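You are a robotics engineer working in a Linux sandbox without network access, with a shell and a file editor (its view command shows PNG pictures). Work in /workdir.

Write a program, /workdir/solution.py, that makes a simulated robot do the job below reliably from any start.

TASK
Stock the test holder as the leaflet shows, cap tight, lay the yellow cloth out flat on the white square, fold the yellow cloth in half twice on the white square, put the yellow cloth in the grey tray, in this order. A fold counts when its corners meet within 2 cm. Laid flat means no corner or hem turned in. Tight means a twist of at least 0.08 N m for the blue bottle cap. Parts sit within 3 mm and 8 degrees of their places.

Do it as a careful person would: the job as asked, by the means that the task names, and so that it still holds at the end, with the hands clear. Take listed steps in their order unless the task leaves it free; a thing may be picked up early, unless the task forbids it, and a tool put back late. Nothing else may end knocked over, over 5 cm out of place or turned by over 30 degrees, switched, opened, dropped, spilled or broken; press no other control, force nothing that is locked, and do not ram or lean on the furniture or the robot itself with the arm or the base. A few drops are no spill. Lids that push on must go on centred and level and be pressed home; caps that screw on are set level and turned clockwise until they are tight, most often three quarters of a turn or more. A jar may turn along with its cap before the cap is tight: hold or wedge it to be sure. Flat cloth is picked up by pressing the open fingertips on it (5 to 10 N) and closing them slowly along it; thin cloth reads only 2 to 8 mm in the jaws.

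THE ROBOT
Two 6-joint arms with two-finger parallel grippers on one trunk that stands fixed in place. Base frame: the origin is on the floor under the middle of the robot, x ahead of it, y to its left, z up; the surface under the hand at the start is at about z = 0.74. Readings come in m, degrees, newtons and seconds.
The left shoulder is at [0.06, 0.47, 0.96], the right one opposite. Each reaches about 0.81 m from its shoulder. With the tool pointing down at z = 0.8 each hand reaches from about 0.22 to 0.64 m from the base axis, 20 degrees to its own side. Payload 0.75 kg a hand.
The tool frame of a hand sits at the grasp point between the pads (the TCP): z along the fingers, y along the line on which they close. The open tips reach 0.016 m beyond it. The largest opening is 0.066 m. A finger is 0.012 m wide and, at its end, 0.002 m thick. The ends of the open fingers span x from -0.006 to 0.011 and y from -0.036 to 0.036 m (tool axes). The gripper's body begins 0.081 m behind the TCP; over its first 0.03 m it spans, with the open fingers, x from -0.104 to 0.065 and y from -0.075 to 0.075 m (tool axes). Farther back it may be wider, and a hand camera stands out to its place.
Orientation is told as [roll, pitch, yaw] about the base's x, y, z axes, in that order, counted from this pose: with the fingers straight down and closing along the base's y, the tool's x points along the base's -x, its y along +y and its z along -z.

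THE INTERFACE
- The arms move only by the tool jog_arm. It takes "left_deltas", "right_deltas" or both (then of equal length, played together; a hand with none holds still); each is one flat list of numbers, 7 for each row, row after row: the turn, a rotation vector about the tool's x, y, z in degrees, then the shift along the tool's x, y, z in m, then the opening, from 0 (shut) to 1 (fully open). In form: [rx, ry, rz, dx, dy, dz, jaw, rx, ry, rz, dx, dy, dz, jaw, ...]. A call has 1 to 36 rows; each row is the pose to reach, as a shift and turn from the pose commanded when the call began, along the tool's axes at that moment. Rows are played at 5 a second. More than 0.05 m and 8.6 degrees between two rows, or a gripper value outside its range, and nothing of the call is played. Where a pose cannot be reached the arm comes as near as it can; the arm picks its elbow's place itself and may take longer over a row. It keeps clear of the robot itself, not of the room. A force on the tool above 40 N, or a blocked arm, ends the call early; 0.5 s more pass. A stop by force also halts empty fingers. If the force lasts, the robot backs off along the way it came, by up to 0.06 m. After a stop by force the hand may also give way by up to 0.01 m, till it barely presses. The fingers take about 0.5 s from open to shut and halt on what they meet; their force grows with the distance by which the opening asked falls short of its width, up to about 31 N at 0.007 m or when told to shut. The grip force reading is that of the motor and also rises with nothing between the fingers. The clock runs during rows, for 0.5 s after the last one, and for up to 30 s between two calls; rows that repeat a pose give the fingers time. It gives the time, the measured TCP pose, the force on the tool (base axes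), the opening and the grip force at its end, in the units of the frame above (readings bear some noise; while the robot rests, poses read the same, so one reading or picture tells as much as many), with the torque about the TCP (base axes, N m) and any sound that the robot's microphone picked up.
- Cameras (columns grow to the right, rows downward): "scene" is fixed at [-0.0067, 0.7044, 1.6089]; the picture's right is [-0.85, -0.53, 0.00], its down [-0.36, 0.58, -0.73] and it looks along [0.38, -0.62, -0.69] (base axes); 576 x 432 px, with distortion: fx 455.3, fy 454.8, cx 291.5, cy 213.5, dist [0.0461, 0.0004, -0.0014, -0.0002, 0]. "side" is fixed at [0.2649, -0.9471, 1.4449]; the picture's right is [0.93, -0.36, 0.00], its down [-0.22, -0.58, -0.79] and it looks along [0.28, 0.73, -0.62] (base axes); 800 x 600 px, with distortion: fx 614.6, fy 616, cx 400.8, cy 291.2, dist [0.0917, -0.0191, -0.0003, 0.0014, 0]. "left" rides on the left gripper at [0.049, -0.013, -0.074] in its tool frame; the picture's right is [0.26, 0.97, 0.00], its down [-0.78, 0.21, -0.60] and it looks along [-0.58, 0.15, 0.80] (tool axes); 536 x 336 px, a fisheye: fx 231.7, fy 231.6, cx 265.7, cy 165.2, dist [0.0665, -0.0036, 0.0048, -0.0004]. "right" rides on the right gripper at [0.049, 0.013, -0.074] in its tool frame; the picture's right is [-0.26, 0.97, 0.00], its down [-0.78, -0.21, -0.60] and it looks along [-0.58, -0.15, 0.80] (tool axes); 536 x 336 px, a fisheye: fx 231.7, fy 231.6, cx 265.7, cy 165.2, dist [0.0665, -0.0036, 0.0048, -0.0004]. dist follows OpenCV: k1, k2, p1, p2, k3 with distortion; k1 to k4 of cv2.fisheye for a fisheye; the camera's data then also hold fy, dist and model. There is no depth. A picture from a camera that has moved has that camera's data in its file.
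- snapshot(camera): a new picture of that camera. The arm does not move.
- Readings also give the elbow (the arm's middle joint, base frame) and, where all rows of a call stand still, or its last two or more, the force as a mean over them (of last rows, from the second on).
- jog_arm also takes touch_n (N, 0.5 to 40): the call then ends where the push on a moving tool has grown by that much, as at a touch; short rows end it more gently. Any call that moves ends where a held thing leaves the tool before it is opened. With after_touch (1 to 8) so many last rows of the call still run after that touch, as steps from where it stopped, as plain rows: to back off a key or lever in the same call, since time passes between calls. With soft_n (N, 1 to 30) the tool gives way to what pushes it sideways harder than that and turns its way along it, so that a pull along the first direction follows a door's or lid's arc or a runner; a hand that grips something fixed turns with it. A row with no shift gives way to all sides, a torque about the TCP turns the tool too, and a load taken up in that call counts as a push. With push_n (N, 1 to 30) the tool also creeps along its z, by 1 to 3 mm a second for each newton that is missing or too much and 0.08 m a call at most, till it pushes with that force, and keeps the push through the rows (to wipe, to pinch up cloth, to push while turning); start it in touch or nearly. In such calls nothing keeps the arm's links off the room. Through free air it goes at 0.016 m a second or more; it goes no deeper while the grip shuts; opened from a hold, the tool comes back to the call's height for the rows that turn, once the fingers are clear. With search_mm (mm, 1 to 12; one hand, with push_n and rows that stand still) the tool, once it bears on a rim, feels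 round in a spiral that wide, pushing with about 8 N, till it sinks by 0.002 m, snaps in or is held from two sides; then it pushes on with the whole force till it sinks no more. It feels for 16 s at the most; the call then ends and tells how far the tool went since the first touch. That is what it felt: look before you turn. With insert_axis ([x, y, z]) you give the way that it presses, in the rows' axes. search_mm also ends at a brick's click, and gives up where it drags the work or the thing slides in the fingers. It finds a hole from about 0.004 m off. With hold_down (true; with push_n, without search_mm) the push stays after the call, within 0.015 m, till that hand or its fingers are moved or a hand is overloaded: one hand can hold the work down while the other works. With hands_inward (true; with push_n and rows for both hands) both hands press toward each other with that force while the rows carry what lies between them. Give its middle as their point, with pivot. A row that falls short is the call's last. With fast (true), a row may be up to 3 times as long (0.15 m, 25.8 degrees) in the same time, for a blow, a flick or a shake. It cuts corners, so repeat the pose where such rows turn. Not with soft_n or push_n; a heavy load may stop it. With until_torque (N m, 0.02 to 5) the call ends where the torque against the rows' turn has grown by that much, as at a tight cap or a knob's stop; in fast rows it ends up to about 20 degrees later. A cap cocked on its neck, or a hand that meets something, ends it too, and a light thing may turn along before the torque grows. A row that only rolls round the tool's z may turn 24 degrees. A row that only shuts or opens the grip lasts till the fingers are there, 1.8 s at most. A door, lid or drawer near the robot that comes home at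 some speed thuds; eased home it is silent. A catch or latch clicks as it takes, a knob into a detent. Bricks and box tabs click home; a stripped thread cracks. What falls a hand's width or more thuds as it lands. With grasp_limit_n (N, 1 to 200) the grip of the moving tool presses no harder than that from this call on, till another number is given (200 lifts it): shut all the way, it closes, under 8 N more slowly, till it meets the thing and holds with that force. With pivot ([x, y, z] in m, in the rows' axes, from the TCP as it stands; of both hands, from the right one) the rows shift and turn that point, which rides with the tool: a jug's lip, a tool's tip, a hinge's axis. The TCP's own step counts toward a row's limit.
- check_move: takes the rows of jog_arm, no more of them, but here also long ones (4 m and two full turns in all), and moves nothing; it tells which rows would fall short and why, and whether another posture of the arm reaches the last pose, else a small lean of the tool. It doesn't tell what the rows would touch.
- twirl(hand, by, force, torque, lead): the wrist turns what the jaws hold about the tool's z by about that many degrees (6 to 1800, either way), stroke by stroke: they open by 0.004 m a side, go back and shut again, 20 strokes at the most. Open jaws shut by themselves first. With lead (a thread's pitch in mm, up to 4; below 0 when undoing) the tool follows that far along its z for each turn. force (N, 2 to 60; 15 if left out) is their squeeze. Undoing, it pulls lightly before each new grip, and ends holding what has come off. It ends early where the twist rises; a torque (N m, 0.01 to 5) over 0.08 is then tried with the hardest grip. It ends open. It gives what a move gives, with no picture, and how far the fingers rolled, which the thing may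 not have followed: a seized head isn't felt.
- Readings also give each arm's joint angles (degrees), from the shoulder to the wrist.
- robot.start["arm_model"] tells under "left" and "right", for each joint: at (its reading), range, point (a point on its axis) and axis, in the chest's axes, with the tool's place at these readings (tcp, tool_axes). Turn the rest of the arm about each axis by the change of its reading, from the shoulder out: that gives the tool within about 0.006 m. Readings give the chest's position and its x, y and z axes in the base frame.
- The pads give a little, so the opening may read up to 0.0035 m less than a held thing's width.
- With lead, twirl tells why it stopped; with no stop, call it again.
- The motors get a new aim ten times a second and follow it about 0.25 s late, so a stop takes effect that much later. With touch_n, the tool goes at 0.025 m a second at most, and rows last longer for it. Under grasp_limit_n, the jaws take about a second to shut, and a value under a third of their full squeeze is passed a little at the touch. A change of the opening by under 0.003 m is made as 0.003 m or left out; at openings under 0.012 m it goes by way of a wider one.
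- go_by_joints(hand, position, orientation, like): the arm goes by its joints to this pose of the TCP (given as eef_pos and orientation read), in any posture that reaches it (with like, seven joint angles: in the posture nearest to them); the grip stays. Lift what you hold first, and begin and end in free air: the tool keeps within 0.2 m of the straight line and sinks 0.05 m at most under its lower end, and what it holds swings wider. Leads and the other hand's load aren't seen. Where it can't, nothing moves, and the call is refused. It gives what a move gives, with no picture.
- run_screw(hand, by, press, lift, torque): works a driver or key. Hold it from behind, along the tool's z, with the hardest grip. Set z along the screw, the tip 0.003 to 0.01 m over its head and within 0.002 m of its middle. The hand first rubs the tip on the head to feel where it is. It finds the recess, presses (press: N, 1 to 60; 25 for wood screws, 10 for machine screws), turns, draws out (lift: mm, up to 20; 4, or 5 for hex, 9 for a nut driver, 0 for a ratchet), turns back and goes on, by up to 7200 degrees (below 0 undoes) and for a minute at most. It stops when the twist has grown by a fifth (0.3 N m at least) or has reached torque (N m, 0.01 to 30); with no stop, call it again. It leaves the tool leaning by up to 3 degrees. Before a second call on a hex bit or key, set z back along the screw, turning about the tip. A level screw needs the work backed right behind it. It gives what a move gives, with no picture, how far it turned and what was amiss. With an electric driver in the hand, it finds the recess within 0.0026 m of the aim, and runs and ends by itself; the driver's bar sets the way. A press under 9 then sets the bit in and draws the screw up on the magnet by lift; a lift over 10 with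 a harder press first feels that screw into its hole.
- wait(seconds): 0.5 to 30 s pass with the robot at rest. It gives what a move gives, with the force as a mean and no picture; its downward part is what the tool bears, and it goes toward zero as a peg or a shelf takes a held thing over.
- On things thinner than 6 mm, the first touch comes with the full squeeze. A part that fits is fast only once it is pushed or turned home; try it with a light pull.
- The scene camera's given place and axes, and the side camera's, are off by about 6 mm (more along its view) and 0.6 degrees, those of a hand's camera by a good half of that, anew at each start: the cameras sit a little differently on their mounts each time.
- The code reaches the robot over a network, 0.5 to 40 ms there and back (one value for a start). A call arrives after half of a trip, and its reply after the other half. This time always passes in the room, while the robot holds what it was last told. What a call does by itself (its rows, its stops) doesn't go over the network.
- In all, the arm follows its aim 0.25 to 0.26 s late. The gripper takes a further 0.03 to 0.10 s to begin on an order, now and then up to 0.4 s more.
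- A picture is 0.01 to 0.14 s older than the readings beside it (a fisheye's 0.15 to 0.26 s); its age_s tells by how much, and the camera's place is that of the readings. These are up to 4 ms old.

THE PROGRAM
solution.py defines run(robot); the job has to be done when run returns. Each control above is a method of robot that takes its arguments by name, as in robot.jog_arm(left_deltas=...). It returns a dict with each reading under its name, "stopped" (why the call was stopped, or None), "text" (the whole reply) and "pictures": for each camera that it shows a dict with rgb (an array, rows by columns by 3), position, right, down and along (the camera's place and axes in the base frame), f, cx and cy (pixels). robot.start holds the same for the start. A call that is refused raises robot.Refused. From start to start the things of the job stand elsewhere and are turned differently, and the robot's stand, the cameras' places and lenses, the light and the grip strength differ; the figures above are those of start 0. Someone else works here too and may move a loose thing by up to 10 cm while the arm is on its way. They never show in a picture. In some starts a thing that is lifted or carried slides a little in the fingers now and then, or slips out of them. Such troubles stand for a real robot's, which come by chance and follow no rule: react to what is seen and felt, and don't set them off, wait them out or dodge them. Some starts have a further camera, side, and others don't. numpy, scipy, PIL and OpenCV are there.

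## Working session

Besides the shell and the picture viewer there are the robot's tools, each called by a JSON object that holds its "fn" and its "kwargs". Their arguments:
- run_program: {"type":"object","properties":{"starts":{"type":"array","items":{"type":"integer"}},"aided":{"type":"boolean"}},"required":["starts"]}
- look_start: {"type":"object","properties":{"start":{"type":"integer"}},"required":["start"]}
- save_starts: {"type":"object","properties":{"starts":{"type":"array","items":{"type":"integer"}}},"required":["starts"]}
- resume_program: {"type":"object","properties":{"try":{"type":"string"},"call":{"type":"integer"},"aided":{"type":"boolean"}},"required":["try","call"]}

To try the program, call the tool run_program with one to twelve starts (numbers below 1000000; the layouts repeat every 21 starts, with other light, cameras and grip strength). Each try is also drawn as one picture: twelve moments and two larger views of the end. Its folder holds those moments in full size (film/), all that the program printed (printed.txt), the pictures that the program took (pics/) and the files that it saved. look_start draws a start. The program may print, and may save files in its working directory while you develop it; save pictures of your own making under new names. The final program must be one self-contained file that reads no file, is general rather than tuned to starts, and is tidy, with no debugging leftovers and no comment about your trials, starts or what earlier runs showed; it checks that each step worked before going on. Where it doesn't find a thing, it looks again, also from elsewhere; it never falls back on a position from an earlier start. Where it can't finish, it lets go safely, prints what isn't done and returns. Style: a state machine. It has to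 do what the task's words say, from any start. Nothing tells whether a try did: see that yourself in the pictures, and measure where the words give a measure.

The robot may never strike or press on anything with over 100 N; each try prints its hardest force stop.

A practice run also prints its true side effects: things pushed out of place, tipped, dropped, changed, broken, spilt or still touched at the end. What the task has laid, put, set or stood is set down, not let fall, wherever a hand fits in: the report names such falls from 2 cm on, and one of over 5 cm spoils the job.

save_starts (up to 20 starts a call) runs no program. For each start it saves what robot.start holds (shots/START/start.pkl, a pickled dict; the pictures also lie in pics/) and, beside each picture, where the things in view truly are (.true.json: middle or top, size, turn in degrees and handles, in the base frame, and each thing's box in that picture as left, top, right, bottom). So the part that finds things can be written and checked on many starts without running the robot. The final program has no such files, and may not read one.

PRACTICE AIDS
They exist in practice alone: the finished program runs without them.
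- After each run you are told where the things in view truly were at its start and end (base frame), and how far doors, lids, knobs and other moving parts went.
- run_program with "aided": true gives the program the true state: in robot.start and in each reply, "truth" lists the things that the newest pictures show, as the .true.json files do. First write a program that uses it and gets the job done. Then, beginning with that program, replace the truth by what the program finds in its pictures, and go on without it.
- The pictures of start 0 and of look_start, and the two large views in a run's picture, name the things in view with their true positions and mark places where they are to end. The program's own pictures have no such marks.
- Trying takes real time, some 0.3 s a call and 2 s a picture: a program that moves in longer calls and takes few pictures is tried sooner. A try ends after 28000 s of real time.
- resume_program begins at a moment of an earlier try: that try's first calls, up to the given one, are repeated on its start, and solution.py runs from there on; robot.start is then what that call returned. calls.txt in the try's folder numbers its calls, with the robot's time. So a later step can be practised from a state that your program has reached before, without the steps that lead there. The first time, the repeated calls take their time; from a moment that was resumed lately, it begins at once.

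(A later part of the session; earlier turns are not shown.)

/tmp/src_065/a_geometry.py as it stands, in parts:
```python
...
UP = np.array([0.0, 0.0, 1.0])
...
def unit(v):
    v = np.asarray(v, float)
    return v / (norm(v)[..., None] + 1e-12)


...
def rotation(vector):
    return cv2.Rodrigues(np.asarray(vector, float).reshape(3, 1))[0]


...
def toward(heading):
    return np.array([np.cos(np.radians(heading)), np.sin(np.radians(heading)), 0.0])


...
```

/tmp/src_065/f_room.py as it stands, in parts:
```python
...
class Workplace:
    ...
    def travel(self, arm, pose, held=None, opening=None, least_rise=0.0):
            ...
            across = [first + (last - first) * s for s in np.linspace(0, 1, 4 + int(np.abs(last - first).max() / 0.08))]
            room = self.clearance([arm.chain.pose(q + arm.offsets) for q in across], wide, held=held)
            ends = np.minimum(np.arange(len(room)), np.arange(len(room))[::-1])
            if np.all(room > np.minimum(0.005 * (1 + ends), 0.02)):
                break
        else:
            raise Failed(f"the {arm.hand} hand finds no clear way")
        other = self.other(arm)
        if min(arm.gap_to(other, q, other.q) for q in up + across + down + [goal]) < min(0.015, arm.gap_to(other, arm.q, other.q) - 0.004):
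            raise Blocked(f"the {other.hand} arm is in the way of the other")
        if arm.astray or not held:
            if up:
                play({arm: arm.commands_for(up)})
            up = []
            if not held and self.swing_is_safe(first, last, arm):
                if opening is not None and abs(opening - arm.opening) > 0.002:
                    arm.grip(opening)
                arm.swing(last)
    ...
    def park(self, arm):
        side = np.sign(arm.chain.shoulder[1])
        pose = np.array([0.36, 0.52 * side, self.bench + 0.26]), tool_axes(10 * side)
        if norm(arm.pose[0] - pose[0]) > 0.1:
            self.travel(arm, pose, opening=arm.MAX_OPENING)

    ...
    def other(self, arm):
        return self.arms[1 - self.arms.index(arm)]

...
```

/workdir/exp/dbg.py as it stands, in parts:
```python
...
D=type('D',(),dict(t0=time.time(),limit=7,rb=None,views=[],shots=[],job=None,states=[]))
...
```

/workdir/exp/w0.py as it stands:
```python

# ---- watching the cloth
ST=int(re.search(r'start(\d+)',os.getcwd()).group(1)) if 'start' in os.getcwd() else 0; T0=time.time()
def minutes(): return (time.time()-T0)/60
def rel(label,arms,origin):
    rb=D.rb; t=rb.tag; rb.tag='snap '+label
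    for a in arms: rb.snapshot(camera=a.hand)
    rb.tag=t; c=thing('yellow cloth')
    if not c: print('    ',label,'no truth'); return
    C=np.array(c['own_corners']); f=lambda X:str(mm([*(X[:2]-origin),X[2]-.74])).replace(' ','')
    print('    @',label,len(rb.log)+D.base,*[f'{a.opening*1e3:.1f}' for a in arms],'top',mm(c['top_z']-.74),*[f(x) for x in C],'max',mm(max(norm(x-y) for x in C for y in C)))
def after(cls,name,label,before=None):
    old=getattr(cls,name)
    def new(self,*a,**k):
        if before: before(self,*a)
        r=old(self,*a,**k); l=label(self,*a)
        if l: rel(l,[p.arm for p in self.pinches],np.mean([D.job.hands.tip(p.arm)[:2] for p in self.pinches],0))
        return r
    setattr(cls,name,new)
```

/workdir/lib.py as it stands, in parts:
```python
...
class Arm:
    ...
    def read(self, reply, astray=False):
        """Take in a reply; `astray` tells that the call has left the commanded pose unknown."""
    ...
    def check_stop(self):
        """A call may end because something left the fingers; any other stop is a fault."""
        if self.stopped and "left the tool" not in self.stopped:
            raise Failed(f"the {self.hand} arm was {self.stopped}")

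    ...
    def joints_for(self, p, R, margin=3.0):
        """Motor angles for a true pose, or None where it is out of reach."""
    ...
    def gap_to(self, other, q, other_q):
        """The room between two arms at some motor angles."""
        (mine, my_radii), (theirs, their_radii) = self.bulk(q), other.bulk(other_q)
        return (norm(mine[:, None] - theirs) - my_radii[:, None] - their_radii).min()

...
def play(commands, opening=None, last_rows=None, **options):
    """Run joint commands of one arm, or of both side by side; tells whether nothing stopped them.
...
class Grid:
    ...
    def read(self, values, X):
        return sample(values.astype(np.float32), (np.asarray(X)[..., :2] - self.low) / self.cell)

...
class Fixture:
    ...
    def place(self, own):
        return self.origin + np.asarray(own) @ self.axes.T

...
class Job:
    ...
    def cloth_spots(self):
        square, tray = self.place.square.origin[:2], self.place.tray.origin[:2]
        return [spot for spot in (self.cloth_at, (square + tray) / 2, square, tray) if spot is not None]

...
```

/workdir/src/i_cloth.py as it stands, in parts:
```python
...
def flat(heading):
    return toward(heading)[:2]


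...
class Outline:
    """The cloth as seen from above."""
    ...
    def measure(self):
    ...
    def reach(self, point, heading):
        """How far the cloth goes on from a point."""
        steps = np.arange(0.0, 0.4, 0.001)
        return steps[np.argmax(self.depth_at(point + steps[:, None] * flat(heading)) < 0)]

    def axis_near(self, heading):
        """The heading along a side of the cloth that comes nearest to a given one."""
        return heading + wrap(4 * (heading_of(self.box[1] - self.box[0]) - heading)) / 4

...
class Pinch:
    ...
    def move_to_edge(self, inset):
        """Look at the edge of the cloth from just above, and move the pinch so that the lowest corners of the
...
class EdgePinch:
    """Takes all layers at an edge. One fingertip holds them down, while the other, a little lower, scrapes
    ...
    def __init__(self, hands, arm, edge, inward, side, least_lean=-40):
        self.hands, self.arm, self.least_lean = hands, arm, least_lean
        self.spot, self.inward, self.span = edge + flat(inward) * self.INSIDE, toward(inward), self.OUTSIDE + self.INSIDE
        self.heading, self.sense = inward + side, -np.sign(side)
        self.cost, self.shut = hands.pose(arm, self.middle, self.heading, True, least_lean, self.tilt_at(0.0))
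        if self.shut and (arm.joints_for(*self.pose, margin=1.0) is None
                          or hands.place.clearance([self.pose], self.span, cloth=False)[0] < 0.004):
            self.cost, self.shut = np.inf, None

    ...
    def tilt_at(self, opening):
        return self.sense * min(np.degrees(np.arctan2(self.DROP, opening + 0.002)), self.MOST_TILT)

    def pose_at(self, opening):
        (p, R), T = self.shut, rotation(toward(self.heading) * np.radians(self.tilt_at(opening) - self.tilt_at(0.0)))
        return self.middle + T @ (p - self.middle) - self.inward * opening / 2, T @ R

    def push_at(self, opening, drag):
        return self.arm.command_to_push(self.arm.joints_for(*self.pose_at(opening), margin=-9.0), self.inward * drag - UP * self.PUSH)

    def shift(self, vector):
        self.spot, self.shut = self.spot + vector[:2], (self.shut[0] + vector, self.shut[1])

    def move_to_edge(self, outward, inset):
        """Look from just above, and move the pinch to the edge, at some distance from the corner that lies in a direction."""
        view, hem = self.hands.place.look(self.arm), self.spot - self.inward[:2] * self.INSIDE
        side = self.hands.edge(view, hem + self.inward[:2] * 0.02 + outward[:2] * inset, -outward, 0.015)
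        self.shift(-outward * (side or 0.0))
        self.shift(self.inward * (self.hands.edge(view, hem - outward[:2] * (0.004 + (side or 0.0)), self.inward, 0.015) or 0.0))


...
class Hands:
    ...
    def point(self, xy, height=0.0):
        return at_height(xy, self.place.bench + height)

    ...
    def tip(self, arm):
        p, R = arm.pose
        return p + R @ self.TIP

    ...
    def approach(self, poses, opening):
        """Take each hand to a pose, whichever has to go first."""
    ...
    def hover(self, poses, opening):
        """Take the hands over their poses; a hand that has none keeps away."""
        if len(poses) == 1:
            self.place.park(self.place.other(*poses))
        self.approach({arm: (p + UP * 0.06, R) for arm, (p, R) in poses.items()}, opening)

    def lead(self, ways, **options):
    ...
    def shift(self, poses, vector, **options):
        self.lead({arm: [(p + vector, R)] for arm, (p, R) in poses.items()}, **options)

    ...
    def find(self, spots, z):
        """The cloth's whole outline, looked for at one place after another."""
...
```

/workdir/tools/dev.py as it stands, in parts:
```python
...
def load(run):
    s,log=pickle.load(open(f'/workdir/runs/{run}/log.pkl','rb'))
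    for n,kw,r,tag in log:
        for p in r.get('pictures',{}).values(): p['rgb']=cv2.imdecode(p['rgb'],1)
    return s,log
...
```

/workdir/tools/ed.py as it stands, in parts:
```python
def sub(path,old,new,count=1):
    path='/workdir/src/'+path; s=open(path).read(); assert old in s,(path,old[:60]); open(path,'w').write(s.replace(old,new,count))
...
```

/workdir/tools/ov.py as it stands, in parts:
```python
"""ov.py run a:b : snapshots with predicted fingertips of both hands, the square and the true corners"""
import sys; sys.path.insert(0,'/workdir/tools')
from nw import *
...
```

View /workdir/view/b.png

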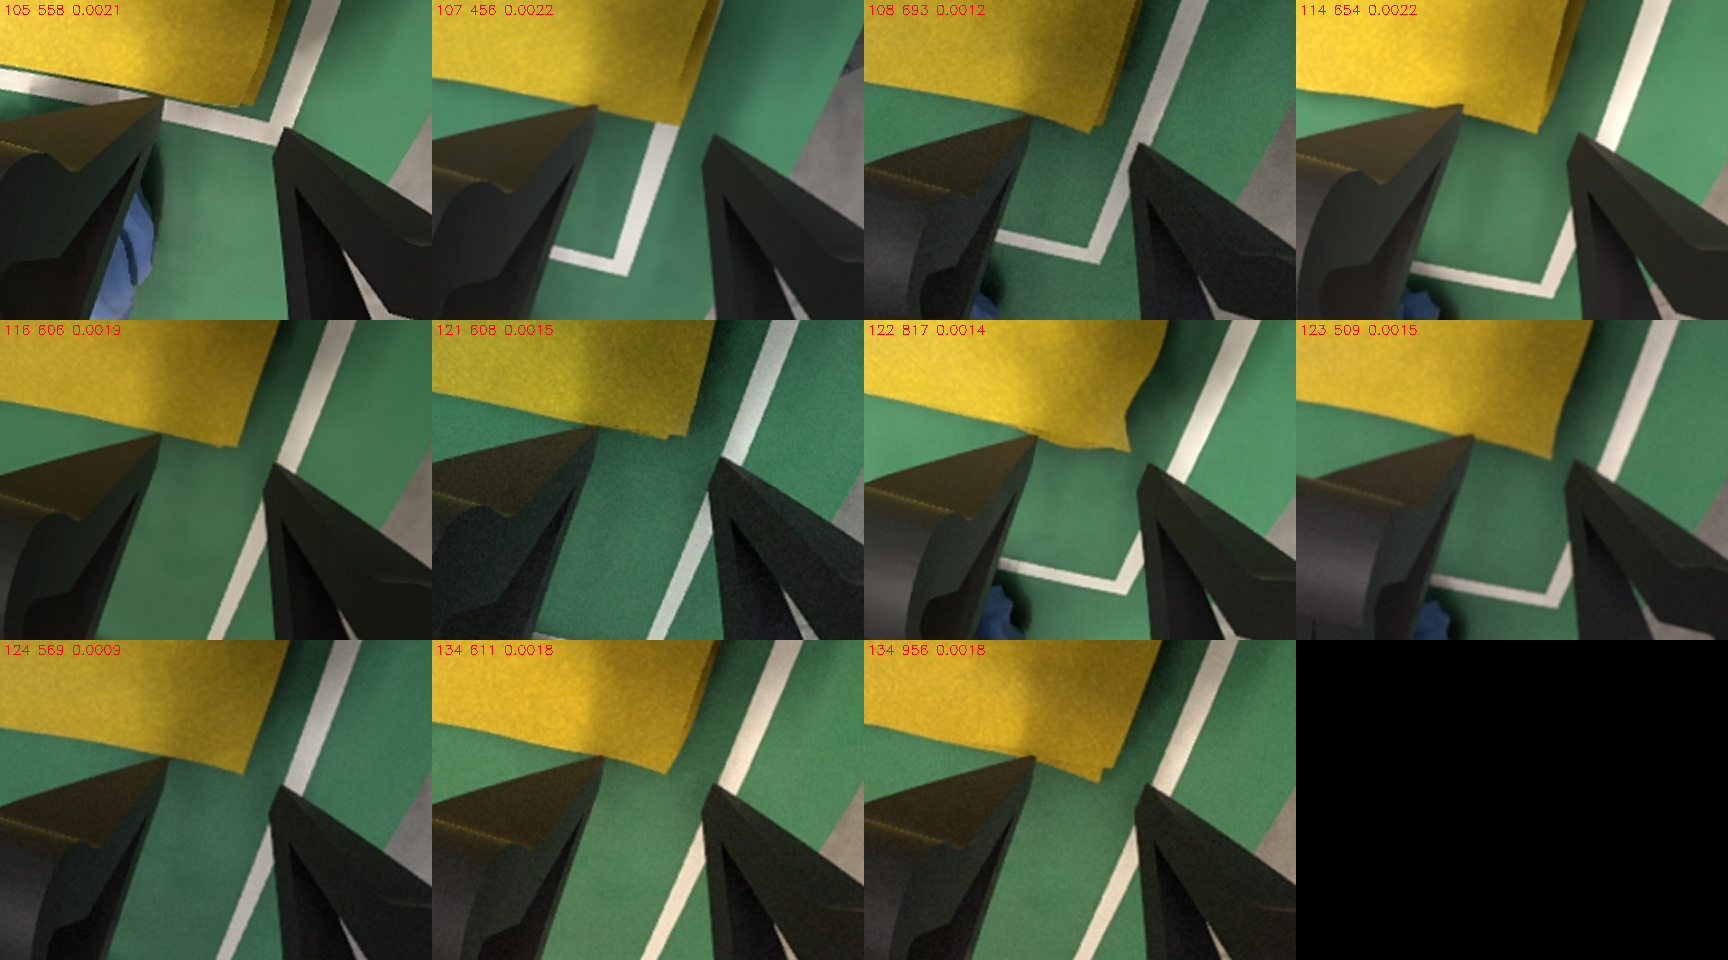

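```bash
cd /workdir; for r in runs/05[0-9]_start* runs/06[0-5]_start*; do echo "$r: $(grep -o 'OUTSIDE, INSIDE, DROP[A-Z_, ]* = [0-9., ]*' $r/solution.py | head -2 | sed 's/.*= //' | tr '\n' ';') $(grep -c scraped $r/out.txt)"; done 2>/dev/null | awk '$NF>0'; grep -h -E "VAR|scraped|@ (hang|low)|true open 0.[23]" runs/05[6-9]_start*/out.txt runs/06[0-3]_start*/out.txt | cut -c1-150 | sed 's/  */ /g' | head -90
```

```text
runs/062_start38: 0.005, 0.036, 0.0018, 14.0, 6.5, 4.0; 1
runs/063_start38: 0.005, 0.036, 0.0018, 14.0, 6.5, 4.0; 3
runs/064_start38: 0.005, 0.026, 0.0015, 14.0, 5.0, 4.5; 1
runs/065_start38: 0.005, 0.026, 0.0015, 14.0, 5.0, 4.5;0.012, 0.028, 0.003; 1
 @ low 273 2.1 1.9 top 50 [116,43,3] [-86,56,3] [-102,58,1] [111,50,4] max 219
 @ hang 276 2.1 1.9 top 142 [47,20,12] [4,45,30] [3,53,13] [25,48,17] max 55
 true open 0.24 top 26 d3 [9, 12, 13, 26, 32, 35] dxy [9, 12, 13, 26, 32, 35] z [1, 3, 2, 1]
 true open 0.23 top 39 d3 [9, 14, 17, 24, 31, 33] dxy [9, 14, 17, 24, 31, 33] z [1, 2, 1, 1]
 @ low 272 1.9 1.9 top 49 [114,43,3] [-94,47,3] [-101,58,1] [111,52,6] max 216
 @ hang 275 1.9 1.9 top 160 [44,21,28] [6,42,42] [5,56,27] [22,38,33] max 52
 true open 0.27 top 32 d3 [13, 14, 17, 26, 29, 36] dxy [13, 14, 17, 26, 29, 36] z [1, 3, 1, 1]
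 @ low 271 2.1 2.5 top 44 [117,74,1] [-83,76,1] [-106,57,1] [120,52,1] max 226
 @ hang 274 2.1 2.5 top 170 [52,71,51] [-19,74,88] [-20,30,24] [39,45,44] max 87
 true open 0.27 top 30 d3 [14, 31, 34, 49, 69, 74] dxy [13, 31, 34, 49, 69, 74] z [1, 4, 1, 1]
 @ low 271 1.7 1.7 top 50 [108,30,2] [-85,63,3] [-98,67,1] [107,42,6] max 209
 @ hang 274 1.7 1.7 top 162 [41,7,39] [4,42,26] [0,59,27] [28,28,34] max 67
 true open 0.28 top 25 d3 [19, 24, 30, 38, 49, 55] dxy [19, 24, 30, 38, 49, 55] z [1, 1, 1, 1]
 @ low 269 2.1 2.1 top 60 [105,33,2] [-73,53,3] [-97,61,1] [112,37,6] max 210
 @ hang 272 2.1 1.9 top 170 [52,-7,47] [-2,3,36] [-11,62,31] [32,25,40] max 95
 true open 0.29 top 40 d3 [29, 33, 41, 49, 64, 65] dxy [29, 33, 41, 49, 64, 65] z [1, 4, 1, 1]
 scraped [('l', 0.0025), ('r', 0.0019)]
 @ low 263 2.5 1.9 top 48 [220,57,3] [9,43,48] [8,47,38] [226,46,5] max 221
 @ hang 266 2.5 1.9 top 264 [0,19,15] [7,46,262] [6,49,252] [7,6,11] max 254
 true open 0.25 top 33 d3 [3, 18, 19, 23, 23, 25] dxy [3, 12, 14, 20, 22, 23] z [1, 14, 13, 1]
 scraped [('l', 0.0017), ('r', 0.0015)]
 scraped [('l', 0.0017), ('r', 0.0017)]
 scraped [('l', 0.0017), ('r', 0.0025)]
```

```bash
cd /workdir; cat exp/dbg.py; cat exp/w4.py; cat exp/b1.py; cat tools/build.py
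```

```text
# ---- dev harness
import pickle, traceback, os, re, sys, time
np.set_printoptions(precision=3,suppress=True,linewidth=190,legacy='1.25') if int(np.__version__.split('.')[0])>1 else np.set_printoptions(precision=3,suppress=True,linewidth=190)
class Rec:
    def __init__(s,robot):
        s._r=robot; s.start=robot.start; s.Refused=robot.Refused; s.log=[]; s.tag=''; s.things={}; s.t=0; s.see(robot.start)
    def see(s,r):
        s.t=r.get('t',s.t)
        if r.get('truth') and r.get('pictures'): s.truth=r['truth']
    def __getattr__(s,name):
        if name=='truth': return None
        f=getattr(s._r,name)
        def call(**kw):
            if time.time()-D.t0>60*D.limit: print('TIME LIMIT'); raise KeyboardInterrupt
            try: r=f(**kw)
            except s.Refused as e:
                s.log.append((name,kw,{'refused':str(e)},s.tag)); raise
            q=dict(r); q['pictures']={c:{k:(cv2.imencode('.png',v)[1] if k=='rgb' else v) for k,v in p.items()} for c,p in r.get('pictures',{}).items()}
            if name!='snapshot' and not q['pictures']: q.pop('truth',None)
            s.see(r); s.log.append((name,kw,q,s.tag)); return r
        return call
    def save(s): pickle.dump((s.start,s.log),open('log.pkl','wb'))
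D=type('D',(),dict(t0=time.time(),limit=7,rb=None,views=[],shots=[],job=None,states=[]))
def thing(name):
    r=[t for t in D.rb.truth or [] if t['name']==name]
    return r[0] if r else None
def mm(x): return (np.array(x)*1e3).round().astype(int).tolist()
def cloth_truth():
    c=thing('yellow cloth')
    if not c: return None
    C=np.array(c['own_corners']); d=sorted(norm(C[i]-C[j]) for i in range(4) for j in range(i)); e=sorted(norm((C[i]-C[j])[:2]) for i in range(4) for j in range(i))
    return 'open',c['lies_open'],'top',mm(c['top_z']-.74),'d3',mm(d),'dxy',mm(e),'z',mm(C[:,2]-.74)
def snapshot_job(job):
    """all that is needed to go on from here in a resumed run"""
    W=job.place; b=lambda x:(x.shape.name,x.foot,x.axis)
    return dict(x=W.estimate.x,cov=W.estimate.cov,bench=W.bench,clutter=W.clutter.astype(np.float16),heap=W.heap.astype(np.float16),bare=W.bare,fix=[(k.origin,k.axes) for k in (W.holder,W.tray,W.square)],
        loose=[b(x) for x in W.loose],seated=[W.goals.index(g) for g in W.seated],jaws=[a.jaw for a in W.arms],touches=[list(a.touches) for a in W.arms],commands=[(a.command,a.astray) for a in W.arms],tried=list(job.spreading.tried),sp={k:v for k,v in job.spreading.__dict__.items() if isinstance(v,(int,bool,str))},
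        job={k:getattr(job,k) for k in ('cap_tight','stowed','folds','surveys','misses','cloth_looks','cloth_at')})
def restore(job,c):
    W=job.place; W.estimate.x,W.estimate.cov=c['x'],c['cov']; W.calibrated=True
    for a in W.arms: a.offsets=W.estimate[a.hand+' joints']
    for a,t in zip(W.arms,c.get('touches',[[],[]])): a.touches=list(t)
    W.bench,W.clutter,W.heap,W.bare=c['bench'],c['clutter'].astype(float),c['heap'].astype(float),c['bare']
    W.holder,W.tray,W.square=[k(*v) for k,v in zip((Holder,Tray,Square),c['fix'])]
    W.loose=[Body({s.name:s for s in GRIP_HEIGHT}[n],f_,a_) for n,f_,a_ in c['loose']]
    W.goals=W.holder.stock(); W.seated=[W.goals[k] for k in c['seated']]
    job.__dict__.update(c['job']); job.spreading=Spreading(job.hands); job.spreading.tried=list(c['tried']); job.spreading.__dict__.update(c.get("sp",{}))
def note(*a,views=None,state=None,fault=None,survey=None,carry=None,course=None,outline=None,job=None,snap=None):
    rb=D.rb
    if a: print('     ',*a)
    if views: D.views=views
    if state:
        rb.tag=state.__name__; J=state.__self__
        if rb.tag in ('choose_part','inspect_cloth','survey') and J.spreading:
            D.states.append((len(rb.log)+D.base,round(rb.t,1),rb.tag,snapshot_job(J)))
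    if fault: print('FAULT',len(rb.log)+D.base,[(a.hand[0],a.stopped[:70]) for a in D.job.place.arms if a.stopped]); (isinstance(fault,Failed) or traceback.print_exc(file=sys.stdout))
    if fault and not isinstance(fault,Failed): raise KeyboardInterrupt
    if survey:
        W=survey.place; print(len(rb.log)+D.base,rb.t,'SURVEY bench',round(W.bench,4),'sq',mm(W.square.origin[:2]),'aim',mm(survey.spreading.aim),'tray',mm(W.tray.origin[:2]),'seated',len(W.seated),' '.join(f"{b.shape.name}{mm(b.middle)}{round(angle_between(b.axis,UP)) or ''}" for b in W.loose).replace(', ',','))
    if carry:
        T=carry.transfer; print(len(rb.log)+D.base,rb.t,T.part.shape.name,T.arm.hand,mm(T.part.middle),'direct' if T.target is D.job.goal else mm(T.target.middle),'lean',[round(angle_between(x[1][:,2],-UP)) for x in (T.pick,T.place)],'askew',round(abs(90-angle_between(T.part.axis,T.pick[1][:,1]))))
    if course:
        C=course; print('  ',type(C).__name__,round(C.cost,1),[(p.arm.hand[0],mm(p.spot),round(wrap(p.heading))) for p in C.pinches],'turn',round(C.turn),'way',getattr(C,'way',''))
        if D.shots: D.shots[-1]['marks']+=[(p.spot,p.heading) for p in C.pinches]
    if snap: t=rb.tag; rb.tag='snap'; rb.snapshot(camera=snap.hand); rb.tag=t
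    if outline:
        O=outline; a=O.axis_near(0); W=job.place
        print(len(rb.log)+D.base,rb.t,'CLOTH',O.folds(job.spreading.leniency),round(O.share,2),'' if O.whole else 'PART',mm(O.centre),round(a),mm(O.widths(a)),mm(O.widths(a+90)),'gaps',mm(O.gaps),'sq',mm(np.abs(W.square.own(at_height(O.box,0))[:,:2]).max()),'tray',mm(np.abs(W.tray.own(at_height(O.box,0))[:,:2]).max()),'\n    true',*cloth_truth() or '')
        g=CLOTH_GRID; tot=np.zeros(g.shape+(3,)); w=np.zeros(g.shape)
        for v in D.views:
            seen,rgb=g.look(v,W.bench+.003); k=(0.3/norm(at_height(g.xy[seen],.74)-v.t))**8; tot[seen]+=rgb*k[:,None]; w[seen]+=k
        D.shots.append(dict(im=np.clip(tot/(w[...,None]+1e-9),0,255).astype(np.uint8),border=O.border,centre=O.centre,area=O.share,true=thing('yellow cloth'),call=len(rb.log)+D.base,marks=[],mask=O.mask))
    if state and os.path.exists('/workdir/exp/stop.txt'):
        try: stop=eval(open('/workdir/exp/stop.txt').read() or 'False',dict(globals(),J=state.__self__,S=state.__name__,t=rb.t))
        except Exception: stop=False
        if stop: print('STOPPED'); raise KeyboardInterrupt
def run(robot):
    sys.stdout=open('out.txt','w',buffering=1); D.rb=rb=Rec(robot); D.base=0; st=int(re.search(r'start(\d+)',os.getcwd()).group(1))
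    try:
        if robot.start['t']>1:
            import glob
            for f in sorted(glob.glob(f'/workdir/runs/*_start{st}/states.pkl'),reverse=True):
                start,S=pickle.load(open(f,'rb')); m=[x for x in S if abs(x[1]-robot.start['t'])<0.06]
                if m: break
            D.base,_,name,c=m[0]; rb.start=start; D.job=job=Job(rb); restore(job,c); r=rb.wait(seconds=0.5)
            for a,j,(cmd,astray) in zip(job.place.arms,c['jaws'],c['commands']): a.read(r); a.jaw,a.command,a.astray=j,cmd,astray
            print('RESUMED',f,name); first=getattr(job,name); survey=job.survey
            def once():
                del job.survey
                if "EXP" not in globals(): return first
                try: return EXP(job)
                except Exception: traceback.print_exc(file=sys.stdout)
            once.__self__=job; job.survey=once
        else: D.job=job=Job(rb)
        job.run()
    except BaseException: traceback.print_exc(file=sys.stdout,limit=0 if isinstance(sys.exc_info()[1],KeyboardInterrupt) else None)
    finally:
        print('END',len(rb.log)+D.base,rb.t); rb.save(); pickle.dump(D.shots,open('shots.pkl','wb')); pickle.dump((dict(rb.start),D.states),open('states.pkl','wb'))
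Job.stow=_stop

# ---- batch
D.limit=56
"""build.py: lib.py only; build.py dev [files]: solution.py with the harness; build.py final: the clean program"""
import sys,glob,re
txt=''.join(open(p).read() for p in sorted(glob.glob('/workdir/src/[a-y]_*.py')))
open('/workdir/lib.py','w').write(txt+'\n\ndef note(*a,**k):\n    if a and VERBOSE: print("   ",*a)\nVERBOSE=False\n')
if len(sys.argv)>1:
    if sys.argv[1]=='final': txt=re.sub(r'^ *note\(.*\n','',txt,flags=re.M)
    else: txt+=''.join(open(a).read() for a in ['/workdir/exp/dbg.py']+sys.argv[2:])
    compile(txt,'solution.py','exec')
    open('/workdir/solution.py','w').write(txt)
```

```bash
cd /workdir; cat > /tmp/e1.py <<'E'
import sys; sys.path.insert(0,'/workdir/tools')
from ed import *
sub('src/i_cloth.py','''        """Take the hands over their poses; a hand that has none keeps away."""
        if len(poses) == 1:
            self.place.park(self.place.other(*poses))
        self.approach({arm: (p + UP * 0.06, R) for arm, (p, R) in poses.items()}, opening)
''','''        """Take the hands over their poses, a little farther apart than these; a hand that has none keeps away."""
        if len(poses) == 1:
            self.place.park(self.place.other(*poses))
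        middle, stands = np.mean([p for p, _ in poses.values()], 0), {}
        for arm, (p, R) in poses.items():
            aside = p + UP * 0.06 + unit(p - middle) * 0.012
            stands[arm] = (p + UP * 0.06 if arm.joints_for(aside, R) is None else aside), R
        self.approach(stands, opening)
''')
sub('src/f_room.py','''        if min(arm.gap_to(other, q, other.q) for q in up + across + down + [goal]) < min(0.015, arm.gap_to(other, arm.q, other.q) - 0.004):
''','''        gaps = [arm.gap_to(other, q, other.q) for q in [arm.q] + up + across + down + [goal]]
        if min(gaps) < min(0.015, gaps[0] - 0.004, max(gaps[-1] - 0.004, 0.002)):
''')
sub('src/i_cloth.py','''        self.heading, self.sense = inward + side, -np.sign(side)
''','''        self.heading, self.sense, self.correction = inward + side, -np.sign(side), 0.0
''')
sub('src/i_cloth.py','''rotation(toward(self.heading) * np.radians(self.tilt_at(opening) - self.tilt_at(0.0)))
        return''','''rotation(toward(self.heading) * np.radians(self.tilt_at(opening) - self.tilt_at(0.0) + self.sense * self.correction))
        return''')
E
python3 /tmp/e1.py; grep -n "def unit" -A4 src/a_geometry.py
cat > exp/x1.py <<'E'
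D.limit=9
def feel(hands,pinch):
    arm=pinch.arm; hs=[]
    for c in (4.5,-3.5,4.5,-3.5)[:FEELS]:
        pinch.correction=c
        play({arm:[pinch.push_at(pinch.span,0.0)]*2})
        p,R=arm.pose; y=R[:,1]*np.sign(R[:,1]@pinch.inward); t=hands.tip(arm)
        hs.append((t-y*(arm.opening/2+0.002*(c>0)))[2] if c>0 else (t+y*(arm.opening/2+0.002))[2])
        print('   feel',c,'outer',round(((t-y*(arm.opening/2+.002))[2]-hands.place.bench)*1e3,2),'inner',round(((t+y*(arm.opening/2+.002))[2]-hands.place.bench)*1e3,2),arm.force)
    pinch.correction=0.0
    return hs[-1]-hs[-2]
def trial(job,outline,end,drop=None,bias=None,push=5.0,drag=4.5,inside=0.026,inset=0.009):
    hands=job.hands; arm=job.place.arms[0]; along=outline.axis_near(0)+end; side=outline.axis_near(0)+90
    spot=outline.centre+flat(along+180)*(outline.reach(outline.centre,along+180)-0.025)
    spot=spot+flat(side)*(outline.reach(spot,side)-inset); edge=spot+flat(along+180)*outline.reach(spot,along+180)
    EdgePinch.INSIDE,EdgePinch.PUSH,EdgePinch.DRAG=inside,push,drag
    pinch=min((EdgePinch(hands,arm,edge,along,s) for s in (90,-90)),key=lambda p:p.cost); poses={arm:pinch.pose}
    hands.hover(poses,pinch.span); hands.shift(poses,UP*0.025); pinch.move_to_edge(toward(side),inset); rel('before',[arm],pinch.spot)
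    poses={arm:pinch.pose}; hands.shift(poses,UP*0.014,step=0.015); hands.shift(poses,UP*0.003,step=0.005)
    m=feel(hands,pinch); want=drop if drop is not None else m+bias
    pinch.correction=np.degrees((want-pinch.DROP)/(pinch.span+0.004)); print('TRIAL end',end,'measured',round(m*1e3,2),'use',round(want*1e3,2),'push',push,drag,inside,inset)
    play({arm:[pinch.push_at(pinch.span,0.0)]*3})
    while True:
        count=1+int(arm.opening/0.004)
        if play({arm:[pinch.push_at(o,drag*(o<arm.opening)) for o in np.r_[np.linspace(arm.opening,0.0,count)[1:],0.0]]},0.0,count): break
        arm.check_stop(); arm.jaw=arm.opening/arm.MAX_OPENING
    print('   shut',(hands.tip(arm)-hands.point(pinch.spot))*1e3,arm.opening)
    hands.shift({arm:pinch.shut},UP*0.012,step=0.006,rest=2); hands.shift({arm:pinch.shut},UP*0.035+pinch.inward*0.005,step=0.01)
    rel('lifted',[arm],pinch.spot)
    return pinch
def back(job,pinch):
    hands,arm=job.hands,pinch.arm
    hands.shift({arm:pinch.shut},UP*0.01-pinch.inward*0.015,step=0.01); hands.shift({arm:pinch.shut},UP*0.01-pinch.inward*0.028,rest=2,opening=0.028); hands.shift({arm:pinch.shut},UP*0.06-pinch.inward*0.028,step=0.015)
def outline_of(job):
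    f=f'/tmp/outline_{ST}_{D.base}.pkl'
    if os.path.exists(f):
        O=Outline.__new__(Outline); O.mask=pickle.load(open(f,'rb')); O.whole=True; O.measure(); return O
    O=job.hands.find(job.cloth_spots(),0.005); pickle.dump(O.mask,open(f,'wb')); return O
FEELS=4
def EXP(job):
    O=outline_of(job); job.place.heap[:]=0
    p=trial(job,O,0,bias=0.0005); back(job,p)
    p=trial(job,O,0,bias=0.0015); back(job,p)
    print(minutes())
E
echo -n "" > exp/stop.txt; python3 tools/build.py dev exp/w0.py exp/x1.py
```

```text
38:def unit(v):
39-    v = np.asarray(v, float)
40-    return v / (norm(v)[..., None] + 1e-12)
41-
42-
Traceback (most recent call last):
  File "/tmp/e1.py", line 3, in <module>
    sub('src/i_cloth.py','''        """Take the hands over their poses; a hand that has none keeps away."""
    ~~~^^^^^^^^^^^^^^^^^^^^^^^^^^^^^^^^^^^^^^^^^^^^^^^^^^^^^^^^^^^^^^^^^^^^^^^^^^^^^^^^^^^^^^^^^^^^^^^^^^^^
            if len(poses) == 1:
            ^^^^^^^^^^^^^^^^^^^
    ...<9 lines>...
            self.approach(stands, opening)
            ^^^^^^^^^^^^^^^^^^^^^^^^^^^^^^
    ''')
    ^^^^
  File "/workdir/tools/ed.py", line 2, in sub
    path='/workdir/src/'+path; s=open(path).read(); assert old in s,(path,old[:60]); open(path,'w').write(s.replace(old,new,count))
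                                 ~~~~^^^^^^
FileNotFoundError: [Errno 2] No such file or directory: '/workdir/src/src/i_cloth.py'
```

{"fn": "resume_program", "kwargs": {"try": "055_start38", "call": 235, "aided": true}}

```text
start 38: the program ran to its end; ended at 382 s after 0 calls; force stops 0; side effects: none; picture: runs/068_start38/film.png
truly, at the start (base frame, m): cleaner bottle middle [0.572, -0.107, 0.776], turned 79.0 degrees; black loupe middle [0.518, -0.3, 0.755], turned -3.0 degrees; orange brush middle [0.579, -0.196, 0.745], turned -164.0 degrees; green test cell middle [0.571, -0.294, 0.765], turned 42.0 degrees; green test cell middle [0.657, -0.187, 0.765], turned -159.0 degrees; green test cell middle [0.662, -0.395, 0.765], turned -113.0 degrees; blue bottle cap middle [0.62, -0.387, 0.747], turned -159.0 degrees; yellow cloth middle [0.33, -0.18, 0.76], its own corners [[0.309, -0.111, 0.741], [0.261, -0.184, 0.741], [0.305, -0.255, 0.741], [0.412, -0.165, 0.74]], 26% lying open; white square top [0.435, 0.09, 0.74], turned -90.0 degrees; grey tray top [0.341, -0.456, 0.743], turned -91.0 degrees; grey tray middle [0.341, -0.456, 0.751], turned -91.0 degrees; green safe speaker middle [0.347, -0.586, 0.756], turned -90.0 degrees; silver power switch middle [0.305, -0.586, 0.757], turned -90.0 degrees; green safe speaker middle [0.347, -0.622, 0.756], turned -90.0 degrees; silver power switch middle [0.305, -0.622, 0.757], turned -90.0 degrees; white parts board middle [0.325, -0.64, 0.747], turned -90.0 degrees
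truly, at the end (base frame, m): cleaner bottle middle [0.572, -0.107, 0.776], turned 79.0 degrees; black loupe middle [0.518, -0.3, 0.755], turned -3.0 degrees; orange brush middle [0.579, -0.196, 0.745], turned -164.0 degrees; green test cell middle [0.571, -0.294, 0.765], turned 42.0 degrees; green test cell middle [0.657, -0.187, 0.765], turned -159.0 degrees; green test cell middle [0.662, -0.395, 0.765], turned -113.0 degrees; blue bottle cap middle [0.62, -0.387, 0.747], turned -159.0 degrees; yellow cloth middle [0.433, 0.12, 0.741], its own corners [[0.566, 0.177, 0.745], [0.309, 0.182, 0.743], [0.303, 0.18, 0.741], [0.559, 0.175, 0.743]], 52% lying open; white square top [0.435, 0.09, 0.74], turned -90.0 degrees; grey tray top [0.341, -0.456, 0.743], turned -91.0 degrees; blue t-shirt middle [0.505, 0.417, 0.757], its own corners (two of the hem, then the upper outer ends) [[0.349, 0.239, 0.767], [0.602, 0.361, 0.796], [0.644, 0.41, 0.799], [0.304, 0.541, 0.744]], the middle of its top edge [0.587, 0.537, 0.757], 30% lying open; leaflet middle [0.814, -0.296, 0.873], turned -88.0 degrees
```

```bash
cd /workdir; cat runs/068*/out.txt | cut -c1-200
```

```text
TIME LIMIT
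KeyboardInterrupt
END 235 382.4
```

```bash
cd /workdir; sed -i "s#'src/#'#" /tmp/e1.py; python3 /tmp/e1.py && sed -i 's/D.rb=rb=Rec(robot); D.base=0;/D.t0=time.time(); D.rb=rb=Rec(robot); D.base=0;/' exp/dbg.py && python3 tools/build.py dev exp/w0.py exp/x1.py && grep -c correction solution.py
```

```text
5
```

{"fn": "resume_program", "kwargs": {"try": "055_start38", "call": 235, "aided": true}}

```text
start 38: the program ran to its end; ended at 446 s after 54 calls; force stops 0; side effects: none; picture: runs/069_start38/film.png
truly, at the start (base frame, m): cleaner bottle middle [0.572, -0.107, 0.776], turned 79.0 degrees; black loupe middle [0.518, -0.3, 0.755], turned -3.0 degrees; orange brush middle [0.579, -0.196, 0.745], turned -164.0 degrees; green test cell middle [0.571, -0.294, 0.765], turned 42.0 degrees; green test cell middle [0.657, -0.187, 0.765], turned -159.0 degrees; green test cell middle [0.662, -0.395, 0.765], turned -113.0 degrees; blue bottle cap middle [0.62, -0.387, 0.747], turned -159.0 degrees; yellow cloth middle [0.33, -0.18, 0.76], its own corners [[0.309, -0.111, 0.741], [0.261, -0.184, 0.741], [0.305, -0.255, 0.741], [0.412, -0.165, 0.74]], 26% lying open; white square top [0.435, 0.09, 0.74], turned -90.0 degrees; grey tray top [0.341, -0.456, 0.743], turned -91.0 degrees; grey tray middle [0.341, -0.456, 0.751], turned -91.0 degrees; green safe speaker middle [0.347, -0.586, 0.756], turned -90.0 degrees; silver power switch middle [0.305, -0.586, 0.757], turned -90.0 degrees; green safe speaker middle [0.347, -0.622, 0.756], turned -90.0 degrees; silver power switch middle [0.305, -0.622, 0.757], turned -90.0 degrees; white parts board middle [0.325, -0.64, 0.747], turned -90.0 degrees
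truly, at the end (base frame, m): cleaner bottle middle [0.572, -0.107, 0.776], turned 79.0 degrees; black loupe middle [0.518, -0.3, 0.755], turned -3.0 degrees; orange brush middle [0.579, -0.196, 0.745], turned -164.0 degrees; green test cell middle [0.571, -0.294, 0.765], turned 42.0 degrees; green test cell middle [0.657, -0.187, 0.765], turned -159.0 degrees; green test cell middle [0.662, -0.395, 0.765], turned -113.0 degrees; blue bottle cap middle [0.62, -0.387, 0.747], turned -159.0 degrees; yellow cloth middle [0.428, 0.121, 0.742], its own corners [[0.556, 0.183, 0.744], [0.301, 0.182, 0.748], [0.302, 0.179, 0.744], [0.555, 0.177, 0.743]], 52% lying open; white square top [0.435, 0.09, 0.74], turned -90.0 degrees; grey tray top [0.341, -0.456, 0.743], turned -91.0 degrees; green safe speaker middle [0.347, -0.586, 0.756], turned -90.0 degrees; silver power switch middle [0.305, -0.586, 0.757], turned -90.0 degrees; green safe speaker middle [0.347, -0.622, 0.756], turned -90.0 degrees; grey tray middle [0.341, -0.456, 0.751], turned -91.0 degrees; silver power switch middle [0.305, -0.622, 0.757], turned -90.0 degrees; green safe speaker middle [0.347, -0.658, 0.756], turned -90.0 degrees
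```

```bash
cd /workdir; cat runs/069*/out.txt | cut -c1-200
```

```text
RESUMED /workdir/runs/055_start38/states.pkl inspect_cloth
      edge [-2.  -1.5 -1.5 -1.5 -1. ]
      edge [2.  2.  1.5 2.  2. ]
    @ before 256 31.2 top 7 [246,-1,5] [-11,4,3] [-17,2,1] [239,-3,3] max 263
   feel 4.5 outer 0.29 inner 4.52 [ 0.7 -1.1 17.1]
   feel -3.5 outer 1.86 inner 1.55 [-2.4  3.  14.8]
   feel 4.5 outer 0.32 inner 4.52 [ 0.8 -0.7 17. ]
   feel -3.5 outer 2.09 inner 1.81 [-2.4  1.8 14.7]
TRIAL end 0 measured 1.49 use 1.99 push 5.0 4.5 0.026 0.009
   shut [-7.078 -2.655  2.138] 0.0082
    @ lifted 267 1.7 top 43 [243,0,5] [10,0,43] [13,-4,29] [239,-3,3] max 236
      edge [2.  2.  2.5 2.5 2.5]
      edge [1.5 2.  3.  2.5 2. ]
    @ before 275 31.4 top 13 [235,9,4] [-18,6,7] [-13,2,2] [235,3,3] max 253
   feel 4.5 outer 0.42 inner 4.81 [ 2.6 -1.7 14.9]
   feel -3.5 outer 2.02 inner 1.86 [-1.   1.2 12.1]
   feel 4.5 outer 0.24 inner 4.55 [ 1.6 -2.5 15.5]
   feel -3.5 outer 1.86 inner 1.78 [-1.1  0.3 12.2]
TRIAL end 0 measured 1.53 use 3.03 push 5.0 4.5 0.026 0.009
   shut [-14.416  -2.861   2.373] 0.0082
    @ lifted 286 2.1 top 49 [235,9,4] [11,6,49] [11,3,43] [235,3,3] max 229
2.9985720038414003
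END 289 446.3
```

```bash
cd /workdir; python3 - <<'E'
s=open('exp/x1.py').read()
s=s[:s.index('FEELS=4')]+'''FEELS=2
def EXP(job):
    O=outline_of(job); job.place.heap[:]=0
    p=trial(job,O,0,bias=0.003); back(job,p)
    p=trial(job,O,0,bias=0.002,push=8,drag=6); back(job,p)
    p=trial(job,O,0,bias=0.0015,inset=0.013); back(job,p)
    p=trial(job,O,0,bias=-0.0005)
    print(minutes())
'''
open('exp/x1.py','w').write(s)
E
python3 tools/build.py dev exp/w0.py exp/x1.py
```

```text
(no output)
```

{"fn": "resume_program", "kwargs": {"try": "055_start38", "call": 235, "aided": true}}

```text
start 38: the program ran to its end; ended at 403 s after 15 calls; force stops 1, the hardest at 40 N; side effects: wj wipe is still touched; picture: runs/070_start38/film.png
truly, at the start (base frame, m): cleaner bottle middle [0.572, -0.107, 0.776], turned 79.0 degrees; black loupe middle [0.518, -0.3, 0.755], turned -3.0 degrees; orange brush middle [0.579, -0.196, 0.745], turned -164.0 degrees; green test cell middle [0.571, -0.294, 0.765], turned 42.0 degrees; green test cell middle [0.657, -0.187, 0.765], turned -159.0 degrees; green test cell middle [0.662, -0.395, 0.765], turned -113.0 degrees; blue bottle cap middle [0.62, -0.387, 0.747], turned -159.0 degrees; yellow cloth middle [0.33, -0.18, 0.76], its own corners [[0.309, -0.111, 0.741], [0.261, -0.184, 0.741], [0.305, -0.255, 0.741], [0.412, -0.165, 0.74]], 26% lying open; white square top [0.435, 0.09, 0.74], turned -90.0 degrees; grey tray top [0.341, -0.456, 0.743], turned -91.0 degrees; grey tray middle [0.341, -0.456, 0.751], turned -91.0 degrees; green safe speaker middle [0.347, -0.586, 0.756], turned -90.0 degrees; silver power switch middle [0.305, -0.586, 0.757], turned -90.0 degrees; green safe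 speaker middle [0.347, -0.622, 0.756], turned -90.0 degrees; silver power switch middle [0.305, -0.622, 0.757], turned -90.0 degrees; white parts board middle [0.325, -0.64, 0.747], turned -90.0 degrees
truly, at the end (base frame, m): cleaner bottle middle [0.572, -0.107, 0.776], turned 79.0 degrees; black loupe middle [0.518, -0.3, 0.755], turned -3.0 degrees; orange brush middle [0.579, -0.196, 0.745], turned -164.0 degrees; green test cell middle [0.571, -0.294, 0.765], turned 42.0 degrees; green test cell middle [0.657, -0.187, 0.765], turned -159.0 degrees; green test cell middle [0.662, -0.395, 0.765], turned -113.0 degrees; blue bottle cap middle [0.62, -0.387, 0.747], turned -159.0 degrees; yellow cloth middle [0.433, 0.12, 0.741], its own corners [[0.566, 0.176, 0.745], [0.311, 0.181, 0.743], [0.31, 0.18, 0.74], [0.559, 0.175, 0.743]], 52% lying open; white square top [0.435, 0.09, 0.74], turned -90.0 degrees; grey tray top [0.341, -0.456, 0.743], turned -91.0 degrees; green safe speaker middle [0.347, -0.586, 0.756], turned -90.0 degrees; silver power switch middle [0.305, -0.586, 0.757], turned -90.0 degrees; grey tray middle [0.341, -0.456, 0.751], turned -91.0 degrees; green safe speaker middle [0.347, -0.622, 0.756], turned -90.0 degrees; silver power switch middle [0.305, -0.622, 0.757], turned -90.0 degrees; green safe speaker middle [0.347, -0.658, 0.756], turned -90.0 degrees
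```

```bash
cd /workdir; cat runs/070*/out.txt | grep -v edge | cut -c1-200
```

```text
RESUMED /workdir/runs/055_start38/states.pkl inspect_cloth
    @ before 244 31.5 top 7 [246,0,5] [-11,5,3] [-17,3,1] [239,-2,3] max 263
   feel 4.5 outer 0.49 inner 4.81 [ 1.1 -0.6 13.3]
   feel -3.5 outer 1.89 inner 1.75 [-0.5  1.4 13.9]
TRIAL end 0 measured 1.26 use 4.26 push 5.0 4.5 0.026 0.009
Traceback (most recent call last):
  File "solution.py", line 3111, in once
    try: return EXP(job)
                ~~~^^^^^
  File "solution.py", line 3179, in EXP
    p=trial(job,O,0,bias=0.003); back(job,p)
  File "solution.py", line 3163, in trial
    arm.check_stop(); arm.jaw=arm.opening/arm.MAX_OPENING
    ~~~~~~~~~~~~~~^^
  File "solution.py", line 303, in check_stop
    raise Failed(f"the {self.hand} arm was {self.stopped}")
<run_path>.Failed: the left arm was stopped in row 7 (left hand): the force on the tool passed its limit at 40 N (the readings are from after the stop); the commanded pose is now the measured one
END 250 402.7
```

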